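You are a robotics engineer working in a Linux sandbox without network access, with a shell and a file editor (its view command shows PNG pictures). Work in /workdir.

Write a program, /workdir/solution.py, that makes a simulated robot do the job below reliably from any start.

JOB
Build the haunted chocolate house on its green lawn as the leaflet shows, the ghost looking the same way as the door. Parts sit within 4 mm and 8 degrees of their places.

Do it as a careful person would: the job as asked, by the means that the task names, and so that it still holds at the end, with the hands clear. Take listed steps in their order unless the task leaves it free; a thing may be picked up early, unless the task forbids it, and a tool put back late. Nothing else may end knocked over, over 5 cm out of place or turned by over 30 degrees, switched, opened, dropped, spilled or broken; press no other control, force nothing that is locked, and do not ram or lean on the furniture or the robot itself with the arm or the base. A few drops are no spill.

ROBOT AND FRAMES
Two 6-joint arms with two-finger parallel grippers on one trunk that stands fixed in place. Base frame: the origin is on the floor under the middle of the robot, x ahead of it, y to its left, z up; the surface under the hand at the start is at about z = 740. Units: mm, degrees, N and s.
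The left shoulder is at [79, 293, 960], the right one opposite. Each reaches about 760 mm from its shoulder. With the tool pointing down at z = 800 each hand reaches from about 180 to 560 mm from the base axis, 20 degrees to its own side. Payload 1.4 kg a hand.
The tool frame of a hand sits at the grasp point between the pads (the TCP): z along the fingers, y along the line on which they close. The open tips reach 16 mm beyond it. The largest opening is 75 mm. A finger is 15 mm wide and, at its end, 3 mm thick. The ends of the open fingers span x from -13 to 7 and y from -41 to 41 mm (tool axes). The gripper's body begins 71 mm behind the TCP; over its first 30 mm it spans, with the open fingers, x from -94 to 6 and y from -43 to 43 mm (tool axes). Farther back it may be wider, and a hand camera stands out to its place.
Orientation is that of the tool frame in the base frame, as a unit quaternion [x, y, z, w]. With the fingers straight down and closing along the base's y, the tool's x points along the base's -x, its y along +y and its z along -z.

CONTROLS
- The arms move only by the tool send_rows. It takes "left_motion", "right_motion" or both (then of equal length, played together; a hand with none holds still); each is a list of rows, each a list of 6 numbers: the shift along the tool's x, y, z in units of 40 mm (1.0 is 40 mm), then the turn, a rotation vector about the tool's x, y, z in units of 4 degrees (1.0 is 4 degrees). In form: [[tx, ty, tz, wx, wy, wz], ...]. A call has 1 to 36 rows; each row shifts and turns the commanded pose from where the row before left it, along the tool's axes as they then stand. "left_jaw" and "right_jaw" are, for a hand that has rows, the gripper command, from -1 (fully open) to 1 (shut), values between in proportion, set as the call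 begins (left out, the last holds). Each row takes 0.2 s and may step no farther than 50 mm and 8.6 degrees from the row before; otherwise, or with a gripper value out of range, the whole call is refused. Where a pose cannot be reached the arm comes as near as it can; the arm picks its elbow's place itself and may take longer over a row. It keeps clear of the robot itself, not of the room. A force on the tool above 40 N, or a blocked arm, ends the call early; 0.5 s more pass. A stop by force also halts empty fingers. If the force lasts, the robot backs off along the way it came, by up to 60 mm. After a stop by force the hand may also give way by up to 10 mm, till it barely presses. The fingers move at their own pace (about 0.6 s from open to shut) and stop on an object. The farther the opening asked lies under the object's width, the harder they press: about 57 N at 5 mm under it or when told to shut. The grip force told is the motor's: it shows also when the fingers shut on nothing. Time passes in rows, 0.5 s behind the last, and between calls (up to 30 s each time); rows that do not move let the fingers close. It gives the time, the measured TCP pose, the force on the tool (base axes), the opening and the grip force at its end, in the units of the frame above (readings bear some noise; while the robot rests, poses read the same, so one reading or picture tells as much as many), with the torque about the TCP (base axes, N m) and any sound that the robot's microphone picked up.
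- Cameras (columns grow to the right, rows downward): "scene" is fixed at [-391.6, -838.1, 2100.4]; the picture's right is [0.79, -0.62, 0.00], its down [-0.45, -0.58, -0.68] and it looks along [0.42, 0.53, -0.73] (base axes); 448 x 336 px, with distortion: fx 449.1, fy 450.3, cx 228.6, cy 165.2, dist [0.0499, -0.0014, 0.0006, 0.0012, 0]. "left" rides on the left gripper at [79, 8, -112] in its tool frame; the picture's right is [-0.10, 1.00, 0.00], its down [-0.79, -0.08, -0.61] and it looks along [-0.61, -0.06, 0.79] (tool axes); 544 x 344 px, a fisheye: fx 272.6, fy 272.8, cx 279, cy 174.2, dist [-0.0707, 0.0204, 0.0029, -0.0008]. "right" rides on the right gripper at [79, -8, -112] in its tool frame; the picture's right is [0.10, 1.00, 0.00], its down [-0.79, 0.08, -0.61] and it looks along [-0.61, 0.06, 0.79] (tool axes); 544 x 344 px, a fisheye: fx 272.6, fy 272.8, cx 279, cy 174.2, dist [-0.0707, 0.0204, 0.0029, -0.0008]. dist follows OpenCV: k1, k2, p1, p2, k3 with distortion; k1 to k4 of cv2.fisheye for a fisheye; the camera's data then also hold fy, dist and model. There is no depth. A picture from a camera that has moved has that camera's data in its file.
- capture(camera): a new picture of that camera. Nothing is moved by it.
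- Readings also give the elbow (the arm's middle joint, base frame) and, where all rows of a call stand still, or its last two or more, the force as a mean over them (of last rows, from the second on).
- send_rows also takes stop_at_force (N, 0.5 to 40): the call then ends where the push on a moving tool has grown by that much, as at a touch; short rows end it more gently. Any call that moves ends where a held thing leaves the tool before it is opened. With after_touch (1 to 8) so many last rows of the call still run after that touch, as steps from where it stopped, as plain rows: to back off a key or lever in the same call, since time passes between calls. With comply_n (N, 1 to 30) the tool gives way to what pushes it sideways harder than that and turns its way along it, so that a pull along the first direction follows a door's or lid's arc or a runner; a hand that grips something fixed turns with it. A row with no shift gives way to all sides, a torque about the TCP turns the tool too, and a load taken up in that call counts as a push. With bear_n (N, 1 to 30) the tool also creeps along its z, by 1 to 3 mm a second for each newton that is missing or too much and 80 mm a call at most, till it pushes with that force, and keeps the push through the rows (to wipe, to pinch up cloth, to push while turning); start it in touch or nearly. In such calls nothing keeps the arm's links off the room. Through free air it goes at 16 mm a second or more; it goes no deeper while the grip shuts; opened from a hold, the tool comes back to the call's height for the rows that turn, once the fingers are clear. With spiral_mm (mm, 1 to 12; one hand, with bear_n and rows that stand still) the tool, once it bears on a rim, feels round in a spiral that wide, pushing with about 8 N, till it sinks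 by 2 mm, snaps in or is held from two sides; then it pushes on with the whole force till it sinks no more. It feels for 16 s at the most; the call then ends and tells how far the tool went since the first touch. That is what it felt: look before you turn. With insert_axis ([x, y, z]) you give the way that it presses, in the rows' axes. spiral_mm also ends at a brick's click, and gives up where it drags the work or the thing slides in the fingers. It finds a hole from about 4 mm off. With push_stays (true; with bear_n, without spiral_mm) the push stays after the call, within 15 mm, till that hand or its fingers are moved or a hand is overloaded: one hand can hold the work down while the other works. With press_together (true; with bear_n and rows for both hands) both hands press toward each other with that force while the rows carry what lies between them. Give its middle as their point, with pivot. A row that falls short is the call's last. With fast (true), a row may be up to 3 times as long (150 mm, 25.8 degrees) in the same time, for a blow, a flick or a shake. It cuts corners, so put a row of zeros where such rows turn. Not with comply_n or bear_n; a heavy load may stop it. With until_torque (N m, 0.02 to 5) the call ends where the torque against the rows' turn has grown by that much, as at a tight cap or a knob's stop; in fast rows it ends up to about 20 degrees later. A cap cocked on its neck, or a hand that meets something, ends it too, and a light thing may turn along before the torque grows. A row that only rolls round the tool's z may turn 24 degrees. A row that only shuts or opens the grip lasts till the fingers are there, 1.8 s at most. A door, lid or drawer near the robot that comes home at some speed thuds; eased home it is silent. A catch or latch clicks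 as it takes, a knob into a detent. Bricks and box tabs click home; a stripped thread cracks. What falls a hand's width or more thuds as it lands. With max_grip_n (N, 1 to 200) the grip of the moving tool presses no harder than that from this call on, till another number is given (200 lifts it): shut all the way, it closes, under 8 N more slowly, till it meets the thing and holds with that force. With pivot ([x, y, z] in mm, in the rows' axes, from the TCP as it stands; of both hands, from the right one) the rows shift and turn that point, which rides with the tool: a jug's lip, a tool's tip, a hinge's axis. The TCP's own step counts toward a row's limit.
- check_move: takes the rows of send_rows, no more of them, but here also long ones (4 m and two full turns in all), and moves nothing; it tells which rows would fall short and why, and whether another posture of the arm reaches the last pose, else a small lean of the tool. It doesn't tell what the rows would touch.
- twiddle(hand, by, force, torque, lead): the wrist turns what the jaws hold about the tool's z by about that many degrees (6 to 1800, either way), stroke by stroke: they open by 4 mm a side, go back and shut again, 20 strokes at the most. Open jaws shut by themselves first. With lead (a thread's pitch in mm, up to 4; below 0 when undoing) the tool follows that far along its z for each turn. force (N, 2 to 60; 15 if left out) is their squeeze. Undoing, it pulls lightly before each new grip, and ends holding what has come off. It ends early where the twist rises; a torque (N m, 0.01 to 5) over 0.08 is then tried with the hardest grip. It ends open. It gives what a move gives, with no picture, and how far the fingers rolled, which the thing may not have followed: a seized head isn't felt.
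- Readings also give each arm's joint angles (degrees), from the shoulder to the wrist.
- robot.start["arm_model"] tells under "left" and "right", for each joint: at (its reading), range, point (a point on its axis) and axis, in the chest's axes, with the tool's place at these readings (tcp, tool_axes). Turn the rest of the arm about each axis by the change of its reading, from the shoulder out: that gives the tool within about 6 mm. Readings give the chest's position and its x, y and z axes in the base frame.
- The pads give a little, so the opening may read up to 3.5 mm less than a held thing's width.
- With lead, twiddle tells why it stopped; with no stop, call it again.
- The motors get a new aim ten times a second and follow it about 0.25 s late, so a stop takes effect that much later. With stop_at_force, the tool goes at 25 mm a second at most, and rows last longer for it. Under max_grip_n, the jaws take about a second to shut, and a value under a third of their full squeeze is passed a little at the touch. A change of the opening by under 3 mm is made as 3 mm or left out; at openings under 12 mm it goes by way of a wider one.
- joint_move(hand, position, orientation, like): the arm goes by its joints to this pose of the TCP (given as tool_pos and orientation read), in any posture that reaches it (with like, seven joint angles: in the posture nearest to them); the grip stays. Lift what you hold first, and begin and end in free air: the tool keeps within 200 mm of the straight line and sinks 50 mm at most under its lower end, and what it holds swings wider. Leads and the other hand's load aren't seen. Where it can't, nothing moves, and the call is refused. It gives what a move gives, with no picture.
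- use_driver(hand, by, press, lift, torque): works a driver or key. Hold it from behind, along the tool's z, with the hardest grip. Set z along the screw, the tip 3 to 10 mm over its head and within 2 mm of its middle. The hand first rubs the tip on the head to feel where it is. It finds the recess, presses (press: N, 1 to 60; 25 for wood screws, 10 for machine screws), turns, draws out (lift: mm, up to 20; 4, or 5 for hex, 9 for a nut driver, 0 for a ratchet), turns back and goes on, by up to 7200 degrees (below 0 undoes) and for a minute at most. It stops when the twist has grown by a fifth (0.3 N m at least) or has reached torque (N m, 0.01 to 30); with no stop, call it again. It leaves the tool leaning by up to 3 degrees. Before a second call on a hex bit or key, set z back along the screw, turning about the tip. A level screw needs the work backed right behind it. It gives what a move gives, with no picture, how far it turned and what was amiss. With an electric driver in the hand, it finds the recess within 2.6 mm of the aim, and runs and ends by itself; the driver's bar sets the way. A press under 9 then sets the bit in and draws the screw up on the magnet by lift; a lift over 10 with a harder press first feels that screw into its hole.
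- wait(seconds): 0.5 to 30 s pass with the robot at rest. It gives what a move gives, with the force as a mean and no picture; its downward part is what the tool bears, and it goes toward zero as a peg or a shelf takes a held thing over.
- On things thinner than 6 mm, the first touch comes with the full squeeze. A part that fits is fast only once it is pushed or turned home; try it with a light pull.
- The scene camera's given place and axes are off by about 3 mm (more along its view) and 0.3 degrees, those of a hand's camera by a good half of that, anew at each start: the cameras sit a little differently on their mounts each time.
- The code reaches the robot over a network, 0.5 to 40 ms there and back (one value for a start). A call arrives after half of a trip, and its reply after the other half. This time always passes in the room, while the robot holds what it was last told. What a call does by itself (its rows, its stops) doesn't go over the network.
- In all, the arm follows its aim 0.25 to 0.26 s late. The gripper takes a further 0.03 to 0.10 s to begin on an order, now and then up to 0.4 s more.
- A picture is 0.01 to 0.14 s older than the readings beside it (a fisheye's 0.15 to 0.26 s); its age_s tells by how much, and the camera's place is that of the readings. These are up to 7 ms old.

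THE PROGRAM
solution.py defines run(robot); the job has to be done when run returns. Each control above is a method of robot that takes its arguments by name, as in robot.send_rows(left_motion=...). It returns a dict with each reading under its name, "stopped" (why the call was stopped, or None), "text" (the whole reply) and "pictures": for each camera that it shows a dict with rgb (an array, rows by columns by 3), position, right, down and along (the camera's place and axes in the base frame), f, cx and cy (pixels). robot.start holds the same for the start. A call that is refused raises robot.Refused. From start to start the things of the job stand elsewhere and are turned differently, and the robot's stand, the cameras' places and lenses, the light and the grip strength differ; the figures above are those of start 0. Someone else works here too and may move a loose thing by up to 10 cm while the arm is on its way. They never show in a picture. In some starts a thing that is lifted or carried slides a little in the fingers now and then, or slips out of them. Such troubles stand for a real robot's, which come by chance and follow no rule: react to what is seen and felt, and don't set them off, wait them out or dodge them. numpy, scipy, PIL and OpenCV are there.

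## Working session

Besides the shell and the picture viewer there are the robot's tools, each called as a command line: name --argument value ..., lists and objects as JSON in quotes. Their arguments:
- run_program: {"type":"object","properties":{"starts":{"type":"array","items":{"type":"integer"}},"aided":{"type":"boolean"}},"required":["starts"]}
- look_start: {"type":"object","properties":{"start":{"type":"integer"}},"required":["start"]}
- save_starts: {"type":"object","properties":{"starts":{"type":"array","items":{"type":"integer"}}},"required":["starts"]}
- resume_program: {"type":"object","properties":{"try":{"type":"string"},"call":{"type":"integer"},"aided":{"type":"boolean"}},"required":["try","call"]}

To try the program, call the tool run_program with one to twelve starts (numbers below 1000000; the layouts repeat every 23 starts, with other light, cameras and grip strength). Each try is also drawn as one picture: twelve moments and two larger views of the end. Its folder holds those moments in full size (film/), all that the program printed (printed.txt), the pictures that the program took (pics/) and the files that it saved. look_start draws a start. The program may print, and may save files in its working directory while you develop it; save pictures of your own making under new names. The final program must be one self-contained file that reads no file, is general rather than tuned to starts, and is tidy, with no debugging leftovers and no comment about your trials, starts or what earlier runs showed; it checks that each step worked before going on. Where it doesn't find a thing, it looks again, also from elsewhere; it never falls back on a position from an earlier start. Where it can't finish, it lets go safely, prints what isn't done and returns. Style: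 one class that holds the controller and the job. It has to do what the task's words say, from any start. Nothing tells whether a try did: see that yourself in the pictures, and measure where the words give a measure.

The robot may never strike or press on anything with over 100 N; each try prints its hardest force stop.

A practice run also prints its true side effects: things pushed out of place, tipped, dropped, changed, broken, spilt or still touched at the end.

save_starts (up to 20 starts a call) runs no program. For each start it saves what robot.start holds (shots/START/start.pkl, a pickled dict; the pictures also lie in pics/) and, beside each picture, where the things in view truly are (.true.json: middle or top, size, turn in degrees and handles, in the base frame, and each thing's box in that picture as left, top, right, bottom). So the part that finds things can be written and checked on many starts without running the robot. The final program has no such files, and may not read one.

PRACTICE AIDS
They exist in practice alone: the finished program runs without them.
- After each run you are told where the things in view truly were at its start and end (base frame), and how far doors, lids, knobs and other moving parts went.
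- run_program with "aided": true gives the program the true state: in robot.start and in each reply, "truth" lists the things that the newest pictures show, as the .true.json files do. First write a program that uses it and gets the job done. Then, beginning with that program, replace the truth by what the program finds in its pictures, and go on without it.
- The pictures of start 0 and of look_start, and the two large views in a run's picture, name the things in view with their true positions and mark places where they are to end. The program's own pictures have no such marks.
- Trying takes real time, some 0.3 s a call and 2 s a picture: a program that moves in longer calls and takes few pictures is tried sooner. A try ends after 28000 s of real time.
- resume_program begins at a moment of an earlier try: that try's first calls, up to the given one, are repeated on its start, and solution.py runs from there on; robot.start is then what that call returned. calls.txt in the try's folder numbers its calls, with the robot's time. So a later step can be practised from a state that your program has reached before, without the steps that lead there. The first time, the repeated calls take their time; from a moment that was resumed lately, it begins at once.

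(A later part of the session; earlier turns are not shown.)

```bash
cd /workdir && head -c 29000 src/p2.py
```

```text
# ---------------------------------------------------------------- the job

RACK = (('tombstone', -28, -96), ('tombstone', 28, -96), ('side wall', 0, -48), ('side wall', 0, 0),
        ('door gable', 0, 48), ('moon gable', 0, 96))
LOOSE = ('roof', 'tower', 'spire', 'ghost', 'pumpkin')
TRAYS = ('lawn', 'block')
ROUND = ('tower', 'spire', 'ghost', 'pumpkin')
LEAFLET_AREA = (620, 960), (-200, 480)
SURVEY = ((560, -330, -20), (330, -330, 20), (330, -60, 30), (580, -60, 20),
          (580, 170, -20), (330, 170, -30), (380, 430, 40), (580, 420, -10))

# The leaflet's steps: each part with its place (x, y, z, heading) on the lawn; the spire's is on the tower.
STEPS = (('side wall', (-76, 22, 6, 90)), ('side wall', (26, 22, 6, 90)), ('moon gable', (-25, 63, 6, 0)),
         ('door gable', (-25, -19, 6, 0)), ('roof', (-25, 22, 66, 0)), ('tower', (80, 32, 6, 0)),
         ('spire', (0, 0, 109, 0)), ('tombstone', (-54, -60, 6, 0)), ('tombstone', (-96, -60, 6, 0)),
         ('pumpkin', (28, -56, 6, 0)), ('ghost', (88, -48, 6, 0)))

# What has to come off again before a part can be put right.
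COVERS = {'side wall': 'roof', 'moon gable': 'roof', 'door gable': 'roof', 'tower': 'spire'}

# Half the width and the depth of each tab or peg.
FOOT = {'side wall': (26, 10), 'moon gable': (40, 10), 'door gable': (40, 10), 'tombstone': (13, 10),
        'tower': (20, 10), 'spire': (13.5, 9), 'ghost': (14, 10), 'pumpkin': (11, 10)}

# Grasps: the grasp point, the hand's headings, the width between the pads, the most that they may open beyond it
# and a cost. A tray is pinched by the web between two of its holes.
FACES, EDGES, ALL_ROUND = (0, 180), (90, 270), range(0, 360, 15)
GRASPS = {
    'side wall': [((0, 0, 54), FACES, 8, 24, 0), ((-14, 0, 54), FACES, 8, 24, 0.6), ((14, 0, 54), FACES, 8, 24, 0.6),
                  ((0, 0, 54), EDGES, 72, 3, 4)],
    'moon gable': [((0, 0, 88), FACES, 8, 24, 0)],
    'door gable': [((0, 0, 88), FACES, 8, 24, 0)],
    'tombstone': [((0, 0, 38), FACES, 8, 24, 0), ((0, 0, 47), FACES, 8, 24, 0.7),
                  ((0, 0, 36), EDGES, 30, 24, 0.2)],
    'roof': [((0, 0, 81), EDGES, 19, 24, 0), ((0, 0, 87), FACES, 19, 24, 0.5),
             ((0, 0, 86), (45, 225), 26.5, 24, 1.5), ((0, 0, 86), (135, 315), 26.5, 24, 1.5)],
    'tower': [((0, 0, 100), ALL_ROUND, 40, 24, 0)],
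    'spire': [((0, 0, 22), ALL_ROUND, 46, 24, 0)],
    'ghost': [((0, 0, 33), ALL_ROUND, 31, 24, 0)],
    'pumpkin': [((0, 0, 31), ALL_ROUND, 39.5, 24, 0)],
    'block': [((0, -24, 18), FACES, 39, 5, 0)],
    'lawn': [((46, 32, 16), EDGES, 31, 5, 0.3), ((-54, -39.5, 16), FACES, 32, 5, 0.6),
             ((84.3, -11.6, 16), (5.7, 185.7), 49, 17, 0)],
}
LEANS = range(-72, 73, 8)

# Pinches for a part that has fallen over: the point, the line along which the fingers close and the width there.
GABLE_PINCHES = [((side * x, 0, z), line, width) for side in (-1, 1) for x, z, line, width in
                 ((55.2, 38.9, (0.14 * side, 0, 0.99), 61.3), (42, 24, (0, 1, 0), 8), (38, 66, (0, 1, 0), 8))]
PINCHES = {
    'side wall': [((0, 0, 32), (0, 0, 1), 64), ((-14, 0, 32), (0, 0, 1), 64), ((14, 0, 32), (0, 0, 1), 64),
                  *(((x, 0, z), (0, 1, 0), 8) for x in (-24, 24) for z in (22, 52))],
    'moon gable': GABLE_PINCHES, 'door gable': GABLE_PINCHES,
    'tombstone': [((0, 0, 15), (1, 0, 0), 30), ((0, 0, 24), (1, 0, 0), 30), ((0, 0, 9), (0, 1, 0), 8)],
    'roof': [((side * x, y, z), (0.67 * side, 0, 0.74), 5) for side in (-1, 1)
             for x, y, z in ((55.5, 0, 11.7), (37, -42, 28.5), (37, 42, 28.5))],
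    'tower': [((0, 0, 55), (1, 0, 0), 40), ((0, 0, 35), (1, 0, 0), 40)],
    'spire': [((0, 0, 13), (1, 0, 0), 46)],
    'ghost': [((0, 0, 15), (1, 0, 0), 33), ((0, 0, 26), (1, 0, 0), 30)],
    'pumpkin': [((0, 0, 22), (1, 0, 0), 39.5)],
}
# Poses in which a hand may offer a thing to the other one.
MEETINGS = np.tile(np.eye(4), (5000, 1, 1))
MEETINGS[:, :3, :3] = Rotation.random(len(MEETINGS), random_state=0).as_matrix()
MEETINGS[:, :3, 3] = np.random.default_rng(0).uniform((300, -220, 850), (520, 220, 1020), (len(MEETINGS), 3))
WITHDRAWAL = np.array([shift(z=-z) for z in (0, 10, 22, 38, 58, 85)])
GRIP, DRAG_GRIP = 30.0, 45.0
HOPELESS, HANDING_ON, DRAG_COST = 40.0, 3.0, 2.5
RISE, DIP, WEB_DEPTH, FREE_AIR, ARMS_APART = 14.0, 5.0, 7.5, 16.0, 14.0
DIP_STEPS = np.c_[np.sin(np.arange(1, 13) * np.pi / 3) * np.linspace(1.2, 2.4, 12), np.linspace(2.5, -4, 12)]
WIGGLE = np.array([(0, 2, 0, 0, 0, 1), (-2, 0, 0, 0, -1, 0), (0, -2, 0, 0, 0, -1), (2, 0, 0, 0, 1, 0), (0, 1, 0, 0, 0, -1),
                   (-1, 0, 0, 0, 1, 0), (0, -1, 0, 0, 0, 1), (1, 0, 0, 0, -1, 0), (0, 0, 0, 0, 0, 0)])
ATTEMPTS = 24
WAY_STEPS = np.array([0, 7, 15, 25, 36, 50, 65, 82, 100, 125])
AROUND = turn(Z, np.arange(0, 360, 30))[:, :3, 0]
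BEARINGS = box((-1, 0, 1), (-1, 1), (-1, 0.3, 2))
# How far the shoulder lifts at the start and at the end of a way, and how steeply.
ARCHES = [(0, 0, 1)] + [(*lifts, steepness) for steepness in (1, 3) for lifts in
                        ((10, 10), (22, 10), (10, 22), (22, 22), (36, 22), (22, 36), (36, 36), (55, 55))]
READY, PARKED = np.array([[0.0, 5.0, 85.0, 65.0, 90.0, 0.0], [-55.0, -15.0, 115.0, 80.0, 90.0, 0.0]])
# The shifts (x, y, heading) that a tray may be dragged by, and the cost of a step to a neighbouring one.
MOVES = np.stack(np.mgrid[-280:81:20, -240:241:20, -180:181:10], -1)
MOVE_COST = length(np.stack(np.mgrid[-1:2, -1:2, -1:2], -1) * [0.12, 0.12, 0.15])
ROW = np.array([40, 40, 40, 4, 4, 4])

FACE = np.array([(-5.5, -13, 43), (5.5, -13, 43), (0, -14.7, 33)])
FACINGS = np.arange(-180, 180, 2.0)
DRIFT = np.array([1.3, 1.3, 1.8, 0.25, 0.25, 0.22])
JOLT = np.array([4, 4, 4, 1, 1, 1])
# Errors that all of a thing's outline shares: in its pose, in the width of its edges (pixels) and in its size.
OUTLINE_ERROR = np.array([0.12, 0.12, 0.12, 0.1, 0.1, 0.1, 0.3, 0.008])


def spread(*deviations):
    return np.diag(np.square(deviations, dtype=float))


def foot_ends(kind, tool):
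    """The two ends of a tab or peg, either of which may go into the hole first, and the lean that lowers it by DIP."""
    half = FOOT[kind][0]
    heading = np.degrees(np.arctan2(-tool[0, 1], tool[1, 1])) if kind in ROUND else 0
    return turn(Z, heading + np.array([0, 180])) @ shift(half), np.degrees(np.arcsin(min(DIP / (2 * half), 0.2)))


def on_table(pose):
    """The nearest pose that stands upright on the table."""
    return shift(*pose[:2, 3], TABLE) @ turn(Z, np.degrees(np.arctan2(pose[1, 0], pose[0, 0])))


def table_grid(area, stride):
    return np.stack(np.meshgrid(np.arange(*area[0], stride), np.arange(*area[1], stride), TABLE), -1).reshape(-1, 3)


def distinct(thing, scored, apart, count):
    """The best of some scored poses of a thing that differ from each other by this distance."""
    ends = thing.shape.middle + thing.shape.radius * np.array([(0, 0, 1), (0, 0, -1), (thing.kind not in ROUND, 0, 0)])
    chosen = []
    for score, pose in sorted(scored, key=lambda entry: -entry[0]):
        if all(length(apply(pose, ends) - apply(other, ends)).max() > apart for _, other in chosen):
            chosen.append((score, pose))
            if len(chosen) == count:
                break
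    return chosen


def list_grasps(kind):
    """All grasps of a thing, with the tool's pose in its frame. On a tray the fingertips reach into its holes."""
    grasps, tip = [], skin(gripper_bodies(0.0)[-1], 2.0)
    tools = turn(Y, LEANS) @ DOWN
    for tool, points in zip(tools, apply(tools, tip)) if kind in TRAYS else ():
        sunk = points[points[:, 2] < points[:, 2].min() + WEB_DEPTH]
        tool[:3, 3] = -(sunk[:, 0].min() + sunk[:, 0].max()) / 2, 0, -sunk[:, 2].max()
    for point, headings, width, spare, cost in GRASPS.get(kind, ()):
        for heading, (lean, tool) in itertools.product(headings, zip(LEANS, tools)):
            grasps.append(Record(point=point, pose=shift(*point) @ turn(Z, heading) @ tool, width=width, spare=spare,
                                 cost=cost + (lean / 35) ** 2 + 9 * (kind in TRAYS and lean > 0), failures=0,
                                 pinch=False, sink=0))
    return grasps


class Builder:
    """Finds the parts, moves the arms and builds the house."""

    def __init__(self, robot):
        self.robot = robot
        self.reply = robot.start
        self.frames = []
        self.covariance = np.zeros((0, 0))
        self.arms = {hand: self.add_arm(hand) for hand in SIDE}
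        self.watcher, self.resting, self.edge = None, True, 340.0
        self.things = []
        self.lawn, self.block, self.leaflet, self.tips = map(self.add_thing, (*TRAYS, 'leaflet', 'fingertips'))
        for kind, x, y in RACK:
            self.add_thing(kind, self.block, shift(x, y, 8), spread(0.4, 0.4, 0.1, 0.4, 0.1, 0.3))
        for kind in LOOSE:
            self.add_thing(kind)
        self.parts, self.block_home = [], None
        for kind, spot in STEPS:
            part = next(thing for thing in self.things if thing.kind == kind and thing.spot is None)
            part.base, part.spot = self.parts[-1] if kind == 'spire' else self.lawn, spot
            self.parts.append(part)

    # ------------------------------------------------------------ what is known: a tree of uncertain frames

    def add_frame(self, parent, pose, covariance, **more):
        size = len(self.covariance)
        frame = Record(parent=parent, pose=pose, span=slice(size, size + 6), arm=None)
        vars(frame).update(more)
        self.covariance = np.pad(self.covariance, (0, 6))
        self.covariance[frame.span, frame.span] = covariance
        self.frames.append(frame)
        return frame

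    def add_arm(self, hand):
        """An arm with its errors. At the start they leave the tool's place as it is read."""
        tool = self.read_tool(hand)
        arm = Record(hand=hand, command=tool, joints=arm_joints(hand, tool), offsets=np.zeros(6), held=None, grasp=None,
                     gap=self.reply[hand + '_finger_gap'], table=np.array([5.0, 0.26, -0.45], np.float32), parked=False)
        arm.mount = between(tool, self.camera_pose(self.reply['pictures'][hand]))
        arm.mount[:3, 3] = CAMERA_PLACE * [1, SIDE[hand], 1]
        arm.base = self.add_frame(None, np.eye(4), spread(3.5, 3.5, 3, 0.3, 0.7, 0.3))
        arm.chain = self.add_frame(arm.base, np.eye(4), spread(0.6, 1, 0.6, 3.2, 1.8, 1.8), arm=arm)
        arm.flange = self.add_frame(arm.chain, shift(1, 0, -3), spread(2.5, 2.5, 3.5, 0.4, 0.4, 0.4))
        arm.tool = self.add_frame(arm.flange, np.eye(4), spread(*DRIFT))
        arm.camera = self.add_frame(arm.tool, arm.mount, spread(1.4, 1.4, 1.8, 0.17, 0.17, 0.17))
        pose, rates = self.relative(None, arm.chain)
        change, first = np.eye(len(self.covariance)), arm.base.span.start
        change[first:first + 3, first + 3:] = -pose[:3, :3] @ rates[:3, first + 3:]
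        self.covariance = change @ self.covariance @ change.T
        return arm

    def add_thing(self, kind, parent=None, pose=None, covariance=0.0):
        thing = self.add_frame(parent, pose, covariance, kind=kind, number=len(self.things), shape=MODELS[kind],
                               support=0.0, shown=0, missed=False, dropped=None, origin=None, attempts=0, face=np.zeros(len(FACINGS)),
                               grasps=list_grasps(kind), base=None, spot=None)
        self.things.append(thing)
        return thing

    def read_tool(self, hand):
        pose = shift(*self.reply[hand + '_tool_pos'])
        pose[:3, :3] = Rotation.from_quat(self.reply[hand + '_orientation']).as_matrix()
        return pose

    @staticmethod
    def camera_pose(picture):
        pose = shift(*picture['position'])
        pose[:3, :3] = Rotation.from_matrix(np.array([picture[k] for k in ('right', 'down', 'along')]).T).as_matrix()
        return pose

    def locate(self, frame):
        """A frame's pose in the room, and the small step in the room's axes that each error gives it."""
        if frame is None:
            return np.eye(4), np.zeros((6, len(self.covariance)))
        pose, rates = self.locate(frame.parent)
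        if frame.arm:
            arm = frame.arm
            *joints, pose = pose @ np.array(arm_frames(arm.hand, arm.joints + arm.offsets))
            rates[:, frame.span] = np.transpose([adjoint(joint)[:, 3 + axis] for joint, axis in zip(joints, JOINT_AXES)])
            rates[:, frame.span] *= joint_signs(arm.hand)
        else:
            pose = pose @ frame.pose
            rates[:, frame.span] = adjoint(pose)
        return pose, rates

    def place(self, frame):
        if frame is None:
            return np.eye(4)
        own = arm_frames(frame.arm.hand, frame.arm.joints + frame.arm.offsets)[-1] if frame.arm else frame.pose
        return self.place(frame.parent) @ own

    def relative(self, base, frame):
        """A frame's pose in another, and the small step in its own axes that each error gives it."""
        (base_pose, base_rates), (pose, rates) = self.locate(base), self.locate(frame)
        return between(base_pose, pose), adjoint(np.linalg.inv(pose)) @ (rates - base_rates)

    def known(self, frame):
        return frame is None or (frame.pose is not None and self.known(frame.parent))

    def family(self, thing):
        return [thing] + [member for child in self.things if child.parent is thing for member in self.family(child)]

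    def correct(self, errors):
        for frame in self.frames:
            if frame.arm:
                frame.arm.offsets = frame.arm.offsets + errors[frame.span]
            elif frame.pose is not None and errors[frame.span].any():
                frame.pose = frame.pose @ as_pose(errors[frame.span])

    def remember(self):
        return ([(frame.parent, frame.pose) for frame in self.frames], [arm.offsets for arm in self.arms.values()],
                self.covariance.copy())

    def restore(self, memory):
        for frame, (parent, pose) in zip(self.frames, memory[0]):
            frame.parent, frame.pose = parent, pose
        for arm, offsets in zip(self.arms.values(), memory[1]):
            arm.offsets = offsets
        self.covariance = memory[2].copy()

    def loosen(self, frame, covariance):
        self.covariance[frame.span, frame.span] += covariance

    def renew(self, frame, kept, covariance):
        """Keeps a part of a frame's error, given as a matrix, and adds a new one."""
        self.covariance[frame.span] = kept @ self.covariance[frame.span]
        self.covariance[:, frame.span] = self.covariance[:, frame.span] @ kept.T
        self.loosen(frame, covariance)

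    def reset(self, frame, parent, pose, covariance):
        frame.parent, frame.pose = parent, pose
        self.renew(frame, np.zeros((6, 6)), covariance)

    def hand_over(self, thing, parent):
        """Makes a thing move with another frame from now on."""
        thing.pose, rates = self.relative(parent, thing)
        thing.parent = parent
        change = np.eye(len(self.covariance))
        change[thing.span] = rates
        self.covariance = change @ self.covariance @ change.T

    def follow(self, arm, joints):
        """Takes new joint readings. The part of the arm's error that holds for one posture fades as the arm moves."""
        moved = length(joints - arm.joints)
        kept = np.exp(-moved / 60) * (0.7 + 0.3 * np.exp(-moved))
        arm.joints = joints
        arm.tool.pose = as_pose(kept * as_step(arm.tool.pose))
        self.renew(arm.tool, kept * np.eye(6), spread(*DRIFT) * (1 - kept ** 2))

    def take_readings(self, reply):
        self.reply = reply
        for arm in self.arms.values():
            arm.gap = reply[arm.hand + '_finger_gap']
            self.follow(arm, arm_joints(arm.hand, self.read_tool(arm.hand)))

    def body(self, arm, joints):
        """An arm in a posture, as models with their poses."""
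        frames = arm.base.pose @ np.array(arm_frames(arm.hand, joints + arm.offsets))
        frames[-1] = self.tool_at(arm, joints)
        return [(shape, frames[k]) for k, shape in LINKS.items()] + [(gripper(round(arm.gap)), frames[-1])]

    # ------------------------------------------------------------ seeing

    def make_view(self, arm, picture):
        """A picture with the odds of each colour, and the parts of the robot that may hide something in it."""
        other, camera = self.arms[OTHER[arm.hand]], self.place(arm.camera)
        screens = [(gripper(round(arm.gap)), self.place(arm.tool))] + self.body(other, other.joints)
        rgb = picture['rgb'].astype(np.float32)
        view = Record(arm=arm, joints=arm.joints, lens=picture, rgb=rgb,
                      screens=[(shape, between(camera, pose)) for shape, pose in screens])
        shade = shades(cv2.GaussianBlur(rgb, (0, 0), 0.8))
        view.table = self.table_shade(view, shade)
        shade -= view.table
        odds = np.stack([likeness(shade, colour) ** 7 / COLOUR_VOLUME[colour] for colour in COLOUR.values()])
        view.odds = odds / (odds.sum(0) + 2.0)
        return view

    def table_shade(self, view, shade):
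        """The commonest light wooden shade where the table should show; it gives the picture's exposure and cast."""
        height, width = shade.shape[:2]
        pixels = np.stack(np.meshgrid(np.arange(4, width, 8), np.arange(4, height, 8)), -1).reshape(-1, 2)
        rays, camera = to_rays(view.lens, pixels), self.place(view.arm.camera)
        heading = rays @ camera[:3, :3].T
        spots = camera[:3, 3] + heading * ((TABLE - camera[2, 3]) / np.minimum(heading[:, 2], -0.01))[:, None]
        values = shade[pixels[:, 1], pixels[:, 0]]
        bare = ((np.abs(spots[:, 0] - 450) < 250) & (np.abs(spots[:, 1]) < 650) & (rays[:, 2] > 0.55)
                & np.isinf(self.cast(view, rays)[0]) & (values[:, 1] > 0.05) & (values[:, 2] < -0.25) & (values[:, 0] > 4.3))
        if bare.sum() >= 20:
            values = values[bare]
            alike = length((values[:, None, 1:] - values[:, 1:]) / (0.03, 0.05)) < 1
            values = values[alike[alike.sum(1).argmax()]]
            view.arm.table = np.r_[np.percentile(values[:, 0], 70), values[:, 1:].mean(0)].astype(np.float32)
        return view.arm.table

    def cast(self, view, rays):
        """The depth, the colour and the number of the thing that each ray meets first (-1: none, or the robot)."""
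        camera = self.place(view.arm.camera)
        depth = np.min([first_hits(shape, pose, rays)[0] for shape, pose in view.screens], 0)
        colour, owner = np.where(np.isinf(depth), -1, COLOUR['black']), np.full(len(rays), -1)
        for number, thing in enumerate(self.things):
            if self.known(thing):
                reach, piece = first_hits(thing.shape, between(camera, self.place(thing)), rays)
                nearer = reach < depth
                depth[nearer], colour[nearer], owner[nearer] = reach[nearer], thing.shape.colours[piece[nearer]], number
        return depth, colour, owner

    @staticmethod
    def framed(view, pixels):
        inside = ((pixels > 5) & (pixels < np.array(view.rgb.shape[1::-1]) - 6)).all(-1)
        return inside & (length(pixels - (view.lens['cx'], view.lens['cy'])) < 268)

    def outline(self, view, things, spacing=4.0):
        """The points where the picture should show a border between two colours on these things."""
        camera, parts = self.place(view.arm.camera), []
        for thing in things:
            pose = between(camera, self.place(thing))
            points, pixels, normals, piece, crease = contour(thing.shape, pose, view.lens, spacing)
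            wall = ((pixels - to_pixels(view.lens, apply(pose, points - [0, 0, 10]))) * normals).sum(1)
            parts.append((np.full(len(points), thing.number), points, pixels, normals, crease, wall,
                          thing.shape.colours[piece], length(apply(pose, points))))
        owner, points, pixels, normals, crease, wall, inner, depth = map(np.concatenate, zip(*parts))
        framed = self.framed(view, pixels) & (inner != COLOUR['wood'])
        framed &= (owner != self.lawn.number) | (points[:, 2] > 1)  # the side of the lawn's plate mirrors the table
        framed &= (inner != COLOUR['hole']) | (wall < 0.3) | (wall > 2.5)  # a sliver of a hole's wall blurs its rim
        line = Record(owner=owner, crease=crease, points=points, pixels=pixels, normals=normals, inner=inner, depth=depth)
        line = self.select(line, framed)
        probes = line.pixels + np.array([-2.0, 0.7, 2.5])[:, None, None] * line.normals
        depth, colour, owner = (values.reshape(3, -1) for values in self.cast(view, to_rays(view.lens, probes.reshape(-1, 2))))
        line.outer = np.where(colour[2] == COLOUR['wood'], -1, colour[2])
        own = (owner[0] == line.owner) & (colour[0] == line.inner)
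        free = ((colour[1:] != line.inner) & ((depth[1:] > line.depth - 3) | (owner[1:] == line.owner))).all(0)
        free = np.where(line.crease, (owner[2] == line.owner) & (np.abs(depth[1] - line.depth) < 3), free)
        alike = (line.inner == COLOUR['grey']) & (line.outer == COLOUR['hole'])
        return self.select(line, own & free & ~alike & (colour[1] == colour[2]) & (colour[2] != COLOUR['black']))

    @staticmethod
    def select(line, chosen):
        return Record(**{name: values[chosen] for name, values in vars(line).items()})

    def members(self, view, line):
        """For each thing on an outline: the thing, its points' places in the outline, its pose and its error rates."""
        for number in np.unique(line.owner):
            thing = self.things[number]
            yield (thing, line.owner == number, *self.relative(view.arm.camera, thing))

    def align(self, view, line):
        """Searches the likely errors, the most telling first, for those that lay an outline on its colours.

        Returns them with the match (up to 1).
        """
        line = self.select(line, np.unique(np.linspace(0, len(line.owner) - 1, 120).astype(int)))
        rates = np.zeros((len(line.owner), 2, len(self.covariance)))
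        for _, own, pose, errors in self.members(view, line):
            rates[own] = pixel_rates(view.lens, pose, line.points[own]) @ errors
        across = (rates * line.normals[..., None]).sum(1)
        sizes, shapes = np.linalg.eigh(across @ self.covariance @ across.T)
        sizes, shapes = np.sqrt(np.maximum(sizes[:-7:-1], 1e-9)), shapes[:, :-7:-1]
        modes = self.covariance @ across.T @ shapes / sizes
        moves, sizes = rates @ modes, sizes / np.sqrt(len(shapes))
        hollow = line.inner == COLOUR['hole']
        colour, normals = np.where(hollow, line.outer, line.inner), np.where(hollow[:, None], -line.normals, line.normals)
        height, width = view.rgb.shape[:2]

        def match(amounts, apart):
            pixels = line.pixels + np.einsum('pak,nk->npa', moves, amounts)
            total = 0
            for offset in (-apart, -apart / 2, apart / 2, apart):
                column, row = np.moveaxis(np.rint(pixels + offset * normals).astype(int), -1, 0)
                total = total - np.sign(offset) * view.odds[colour, row.clip(0, height - 1), column.clip(0, width - 1)]
            return total.mean(1) / 2 - 0.006 * (amounts ** 2).sum(1)

        amounts = np.zeros(len(sizes))
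        rough = float(np.clip(1.5 * sizes[2], 3, 10))
        for pair, apart, span in (([0, 1], rough, 3.3), ([2, 3], rough, 3.0), ([0, 1], 4, 1.0), ([4, 5], 3, 3.0),
                                  ([2, 3], 3, 1.0), ([0, 1], 3, 0.3)):
            counts = np.minimum(span * sizes[pair] / (apart / 3), 22).astype(int)
            trials = np.tile(amounts, ((2 * counts + 1).prod(), 1))
            trials[:, pair] += list(itertools.product(*(np.linspace(-span, span, 2 * n + 1) * (n > 0) for n in counts)))
            amounts = trials[match(trials, apart).argmax()]
        return modes @ amounts, match(amounts[None], 3)[0]

    def fit(self, view, things, by_colour=True):
        """Updates everything with the edges of these things. Returns the share of their outline that was met."""
        for thing in things:
            thing.support, thing.shown = 0.0, 0
        line = self.outline(view, things)
        if len(line.owner) < 10:
            return 0.0
        size = len(self.covariance)
        errors = self.align(view, line)[0] if by_colour else np.zeros(size)
        self.correct(errors)
        for reach in (6, 3, 2):
            line = self.outline(view, things)
            if len(line.owner) < 10:
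                return 0.0
            misses, quality = find_edges(view, line.pixels, line.normals, line.inner, line.outer, reach)
            members = []
            for thing, own, pose, rates in self.members(view, line):
                across = (pixel_rates(view.lens, pose, line.points[own]) * line.normals[own, :, None]).sum(1)
                nearer = across[:, :3] @ (np.linalg.inv(pose)[:3, 3] - thing.shape.middle) * (thing.kind not in TRAYS)
                members.append((thing, own, across, rates, np.c_[across, np.ones(len(across)), nearer] * OUTLINE_ERROR))
            left, change = misses.copy(), np.zeros(size)
            for tolerance in (reach / 2, reach / 3, reach / 5):
                weights = np.where(quality > 0.08, quality, 0) / (1 + (left / tolerance) ** 2) ** 2 / 0.35 ** 2
                information, pull = np.zeros((size, size)), np.zeros(size)
                for _, own, across, rates, biases in members:
                    weighted, common = across.T * weights[own], biases.T * weights[own]
                    weighted -= weighted @ biases @ np.linalg.solve(np.eye(len(common)) + common @ biases, common)
                    information += rates.T @ weighted @ across @ rates
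                    pull += rates.T @ weighted @ misses[own]
                after = np.linalg.solve(np.eye(size) + self.covariance @ information, self.covariance)
                change = after @ (pull + information @ errors) - errors
                for _, own, across, rates, _ in members:
                    left[own] = misses[own] - across @ rates @ change
            self.correct(change)
            errors = errors + change
        self.covariance = (after + after.T) / 2
        met = (quality > 0.12) & (np.abs(left) < 1.0)
        for thing, own, *_ in members:
            thing.support, thing.shown = met[own].mean(), own.sum()
        view.fits = getattr(view, 'fits', []) + [(line, misses, quality, left)]
        return met.mean()

    def try_fit(self, view, thing, enough):
        """Fits a thing and all that it carries; keeps the result only if enough of the outline is met."""
        memory = self.remember()
        support = self.fit(view, self.family(thing))
        if support < enough:
            self.restore(memory)
        return support

    def calibrate(self, view):
        """Finds how the camera sits on its hand from the open fingertips in its picture."""
        without_tips = Record(**dict(vars(view), screens=[(dark(gripper_bodies(OPEN, 2.0)[:-2]), view.screens[0][1])]))
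        self.reset(self.tips, view.arm.tool, np.eye(4), spread(0.7, 0.2, 0.7, 0.3, 0.3, 0.3))
        self.try_fit(without_tips, self.tips, 0.5)
        self.reset(self.tips, None, None, 0.0)

    def read_face(self, view, ghost):
        """Adds up, for every way that the ghost may look, how dark the places of its eyes and mouth are."""
        pose = between(self.place(view.arm.camera), self.place(ghost))
        spots = apply(turn(Z, FACINGS), FACE)
        outward = unit(spots * [1, 1, 0]) @ pose[:3, :3].T
        seen = apply(pose, spots)
        depth, _, owner = self.cast(view, unit(seen).reshape(-1, 3))
        facing = -(unit(seen) * outward).sum(-1)
        weight = np.clip(4 * facing - 0.6, 0, 1) * (owner == ghost.number).reshape(facing.shape)
        bright = cv2.GaussianBlur(shades(view.rgb)[..., 0], (0, 0), max(0.5, 350 / length(pose[:3, 3])))
        above, centre, below = (sample(bright, to_pixels(view.lens, apply(pose, spots + [0, 0, z]))) for z in (5.5, 0, -5.5))
        weight *= self.framed(view, to_pixels(view.lens, seen))
        ghost.face += (weight * (np.clip(np.minimum(above, below) - centre, 0, 0.8) - 0.04)).sum(1)

    def clues(self, view):
        """For every third pixel of a view: the odds of each colour, and the depth and colour of what is known there."""
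        self.follow(view.arm, view.joints)
        pixels = np.stack(np.meshgrid(np.arange(1, view.rgb.shape[1], 3), np.arange(1, view.rgb.shape[0], 3)), -1)
        depth, colour, _ = (values.reshape(pixels.shape[:2])
                            for values in self.cast(view, to_rays(view.lens, pixels.reshape(-1, 2))))
        camera = np.linalg.inv(self.place(view.arm.camera)).astype(np.float32)
        return Record(camera=camera, lens=view.lens, depth=depth, colour=colour, framed=self.framed(view, pixels),
                      odds=np.array([cv2.blur(odds, (3, 3))[1::3, 1::3] for odds in view.odds]))

    def stands_shown(self, thing, views):
        """Upright poses on th
```

```bash
cd /workdir && tail -c +28950 src/p2.py
```

```text
self, thing, views):
        """Upright poses on the table at which a thing's colours show in these views, the best first, and their spacing."""
        thing.pose = np.eye(4)
        members = [(member.shape, self.place(member)) for member in self.family(thing)]
        thing.pose = None
        inner = np.vstack([apply(pose, (corners + corners.mean(0)) / 2) for shape, pose in members
                           for corners, colour in shape.pieces[:shape.bodies] if colour != 'wood'])
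        inner = inner[np.linspace(0, len(inner) - 1, 16).astype(int)]
        outer = np.vstack([apply(pose, shape.corners) for shape, pose in members])
        outer = outer[(outer @ AROUND.T).argmax(0)]
        outer = outer * [1, 1, 0] + [0, 0, inner[:, 2].mean()] + AROUND * (8 + 0.2 * (outer * AROUND).sum(1))[:, None]
        colours = sorted({colour for shape, _ in members for colour in shape.colours} - {COLOUR['wood']})
        clues = [self.clues(view) for view in views]
        for clue in clues:
            bare = clue.framed & (clue.colour < 0)
            clue.image = np.dstack([clue.odds[colours].sum(0) * bare, bare])
        stride = np.ptp(outer[:, :2], axis=0).min() * (0.22 if thing.kind in ROUND else 0.12)
        grid, found, best = table_grid(LEAFLET_AREA if thing is self.leaflet else WORK_AREA, stride), [], []
        for yaw in self.yaws(thing, 30):
            points = (grid[:, None] + apply(turn(Z, yaw), np.vstack([inner, outer]))).astype(np.float32)
            total = sum(sample(clue.image, (to_pixels(clue.lens, apply(clue.camera, points)) - 1) / 3) for clue in clues)
            within, without = total[:, :len(inner)].sum(1), total[:, len(inner):].sum(1)
            score = within[:, 0] / (within[:, 1] + 0.3 * len(inner)) - without[:, 0] / (without[:, 1] + 1)
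            found += [(score[k], shift(*grid[k]) @ turn(Z, yaw)) for k in np.argsort(-score)[:40]]
        for score, stand in sorted(found, key=lambda entry: -entry[0]):
            if score > 0.08 and all(length((stand - other)[:3, 3]) > 3 * stride for other in best):
                best.append(stand)
        return best[:4], stride

    def yaws(self, thing, step):
        if thing is self.leaflet:
            return np.arange(-120, -59, step)
        return np.arange(0, 1 if thing.kind in ROUND else 180 if thing.kind == 'roof' else 360, step)

    def suppose(self, thing, stand, stride):
        """Stands a thing on the table in the mind, about a stride from where it may be."""
        self.reset(thing, None, stand, spread(stride, stride, 0.3, 0.1, 0.1, 0 if thing.kind in ROUND else 7))

    def facing(self, thing, views):
        """The views that should show a thing, the best first."""
        sizes = []
        for view in views:
            self.follow(view.arm, view.joints)
            sizes.append(len(self.outline(view, self.family(thing)).owner))
        return [views[k] for k in np.argsort(sizes)[::-1] if sizes[k] >= 12]

    def confirm(self, thing, views):
        """Fits a thing in each of these views. Returns the share of its outline that was met."""
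        met = shown = 0
        for view in views:
            self.follow(view.arm, view.joints)
            support = self.try_fit(view, thing, 0.55)
            count = sum(member.shown for member in self.family(thing))
            met, shown = met + support * count, shown + count
        return met / (shown + 8)

    def settle_on(self, thing, memory):
        """Ends a search with what it has found. Returns whether the thing is known."""
        self.restore(memory)
        self.take_readings(self.reply)
        thing.face, thing.missed = np.zeros(len(FACINGS)), False
        return thing.pose is not None

    def seek(self, thing, views):
        """Finds a thing that stands on the table in these views. It stays unknown unless its outline is met well."""
        thing.parent = None
        stands, stride = self.stands_shown(thing, views)
        blank = self.remember()
        best = 0.5, blank
        for stand in stands:
            self.suppose(thing, stand, stride)
            ranked, matches = self.facing(thing, views), []
            for yaw in self.yaws(thing, 15) if ranked else ():
                self.follow(ranked[0].arm, ranked[0].joints)
                self.suppose(thing, shift(*stand[:3, 3]) @ turn(Z, yaw), stride)
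                line = self.outline(ranked[0], self.family(thing), spacing=7.0)
                if len(line.owner) >= 6:
                    errors, match = self.align(ranked[0], line)
                    matches.append((match, thing.pose @ as_pose(errors[thing.span] * [1, 1, 0, 0, 0, 1])))
            for _, pose in sorted(matches, key=lambda entry: -entry[0])[:3]:
                self.suppose(thing, pose, stride)
                best = max(best, (self.confirm(thing, ranked[:5]), self.remember()), key=lambda entry: entry[0])
                self.restore(blank)
            self.restore(blank)
            if best[0] > 0.7:
                break
        return self.settle_on(thing, best[1])

    @staticmethod
    def colour_match(thing, clues, poses):
        """How much of what is not yet explained in some views a part would explain at these poses; about 1 at best."""
        (points, normals, colours), scores = surface(thing.kind), 0
        for clue in clues:
            local = clue.camera @ poses.astype(np.float32)
            seen = apply(local, points)
            depth = length(seen)
            area = -np.einsum('npk,npk->np', normals @ local[:, :3, :3].swapaxes(1, 2), seen) / depth ** 3
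            column, row = np.moveaxis((to_pixels(clue.lens, seen) / 3).astype(int), -1, 0)
            row, column = row.clip(0, len(clue.depth) - 1), column.clip(0, len(clue.depth[0]) - 1)
            odds = clue.odds[colours, row, column]
            gains = odds * (clue.colour[row, column] != colours) - 0.4 * (1 - odds)
            scores += (gains * area.clip(0) * clue.framed[row, column] * (depth < clue.depth[row, column] + 4)).mean(1)
        return scores * 4e5 / len(clues)

    def lies_shown(self, thing, clues):
        """Poses of any kind at which a part's colours show best, with their scores; by random search."""
        middle, radius, random = thing.shape.middle, thing.shape.radius, np.random.default_rng(thing.attempts)

        def rated(middles, attitudes):
            """The poses, none of them sunk into the table, and their scores."""
            poses = np.tile(np.eye(4), (len(middles), 1, 1))
            poses[:, :3, :3], poses[:, :3, 3] = attitudes, middles - attitudes @ middle
            height = apply(poses, thing.shape.corners)[..., 2].min(1) - TABLE
            poses[:, 2, 3] -= height.clip(max=0)
            return poses, self.colour_match(thing, clues, poses) * (1 - height.clip(0) / 400)

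        grid = table_grid(((self.edge, WORK_AREA[0][1]), WORK_AREA[1]), 8)[:, None] + np.outer([8, 25, 50, 90], [0, 0, 1])
        glow, found = 0, []
        for clue in clues:
            news = sum(clue.odds[colour] * (clue.colour != colour) for colour in set(surface(thing.kind)[2])) * clue.framed
            news = cv2.blur(news, (int(radius / 5),) * 2)
            glow += np.sqrt(sample(news, to_pixels(clue.lens, apply(clue.camera, grid)) / 3).clip(0))
        for _ in range(3):
            spot = grid.reshape(-1, 3)[glow.argmax()]
            glow[length((grid - spot)[..., :2]) < 1.5 * radius] = 0
            rests = turn(Z, random.uniform(0, 360, 2000)) @ turn(X, random.choice([0, 90, 90, -90], 2000))
            attitudes = np.vstack([rests, MEETINGS[:2000]])[:, :3, :3]
            poses, scores = rated(spot + random.normal(size=(len(attitudes), 3)) * (3 + radius / 6), attitudes)
            found += zip(scores, poses)
        seeds = np.array([pose for _, pose in distinct(thing, found, 0.6 * radius, 30)])
        for stride in np.geomspace(0.2, 0.015, 20):
            steps = random.normal(size=(len(seeds), 50, 6)) * stride * (np.arange(50) > 0)[:, None]
            turns = Rotation.from_rotvec(1.3 * steps[..., 3:].reshape(-1, 3)).as_matrix()
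            poses, scores = rated((apply(seeds, middle[None]) + 0.7 * radius * steps[..., :3]).reshape(-1, 3),
                                  turns @ seeds[:, :3, :3].repeat(50, 0))
            chosen = scores.reshape(-1, 50).argmax(1) + 50 * np.arange(len(seeds))
            seeds = poses[chosen]
        return distinct(thing, zip(scores[chosen], seeds), 0.4 * radius, 8)

    def seek_fallen(self, thing, views):
        """Finds a part in these views, however it lies. It stays unknown unless two views show its outline well."""
        clues, about = [self.clues(view) for view in views], adjoint(shift(*thing.shape.middle))
        guesses, blank = self.lies_shown(thing, clues), self.remember()
        best = 0.0, blank
        for _, pose in guesses:
            self.reset(thing, None, pose, about @ spread(3, 3, 3, 8, 8, 8 * (thing.kind not in ROUND)) @ about.T)
            ranked = self.facing(thing, views)
            support = self.confirm(thing, ranked + ranked[:1])
            if len(ranked) >= 2 and support > 0.5:
                merit = support + self.colour_match(thing, clues, thing.pose[None])[0] / max(guesses[0][0], 0.1)
                best = max(best, (merit, self.remember()), key=lambda entry: entry[0])
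            self.restore(blank)
        return self.settle_on(thing, best[1])

    def find_edge(self, views):
        """Finds where the table begins: before that the pictures show something else, or nothing."""
        xs = np.arange(WORK_AREA[0][0], 400, 3.0)
        grid = np.stack(np.meshgrid(xs, np.arange(-400, 501, 10.0), TABLE), -1)[:, :, 0]
        votes = np.full(grid.shape[:2], -0.02)
        for view in views:
            self.follow(view.arm, view.joints)
            rays = unit(apply(np.linalg.inv(self.place(view.arm.camera)), grid))
            pixels = to_pixels(view.lens, rays)
            bare = self.framed(view, pixels) & (self.cast(view, rays.reshape(-1, 3))[1] < 0).reshape(votes.shape)
            votes += bare * (sample(view.odds[COLOUR['table']], pixels) - 0.3)
        self.take_readings(self.reply)
        feet = [apply(thing.pose, thing.shape.corners)[:, 0].min() for thing in self.things
                if thing.parent is None and thing.pose is not None]
        self.edge = min(xs[np.cumsum(votes.sum(0)).argmin()] + 3, *feet)
```

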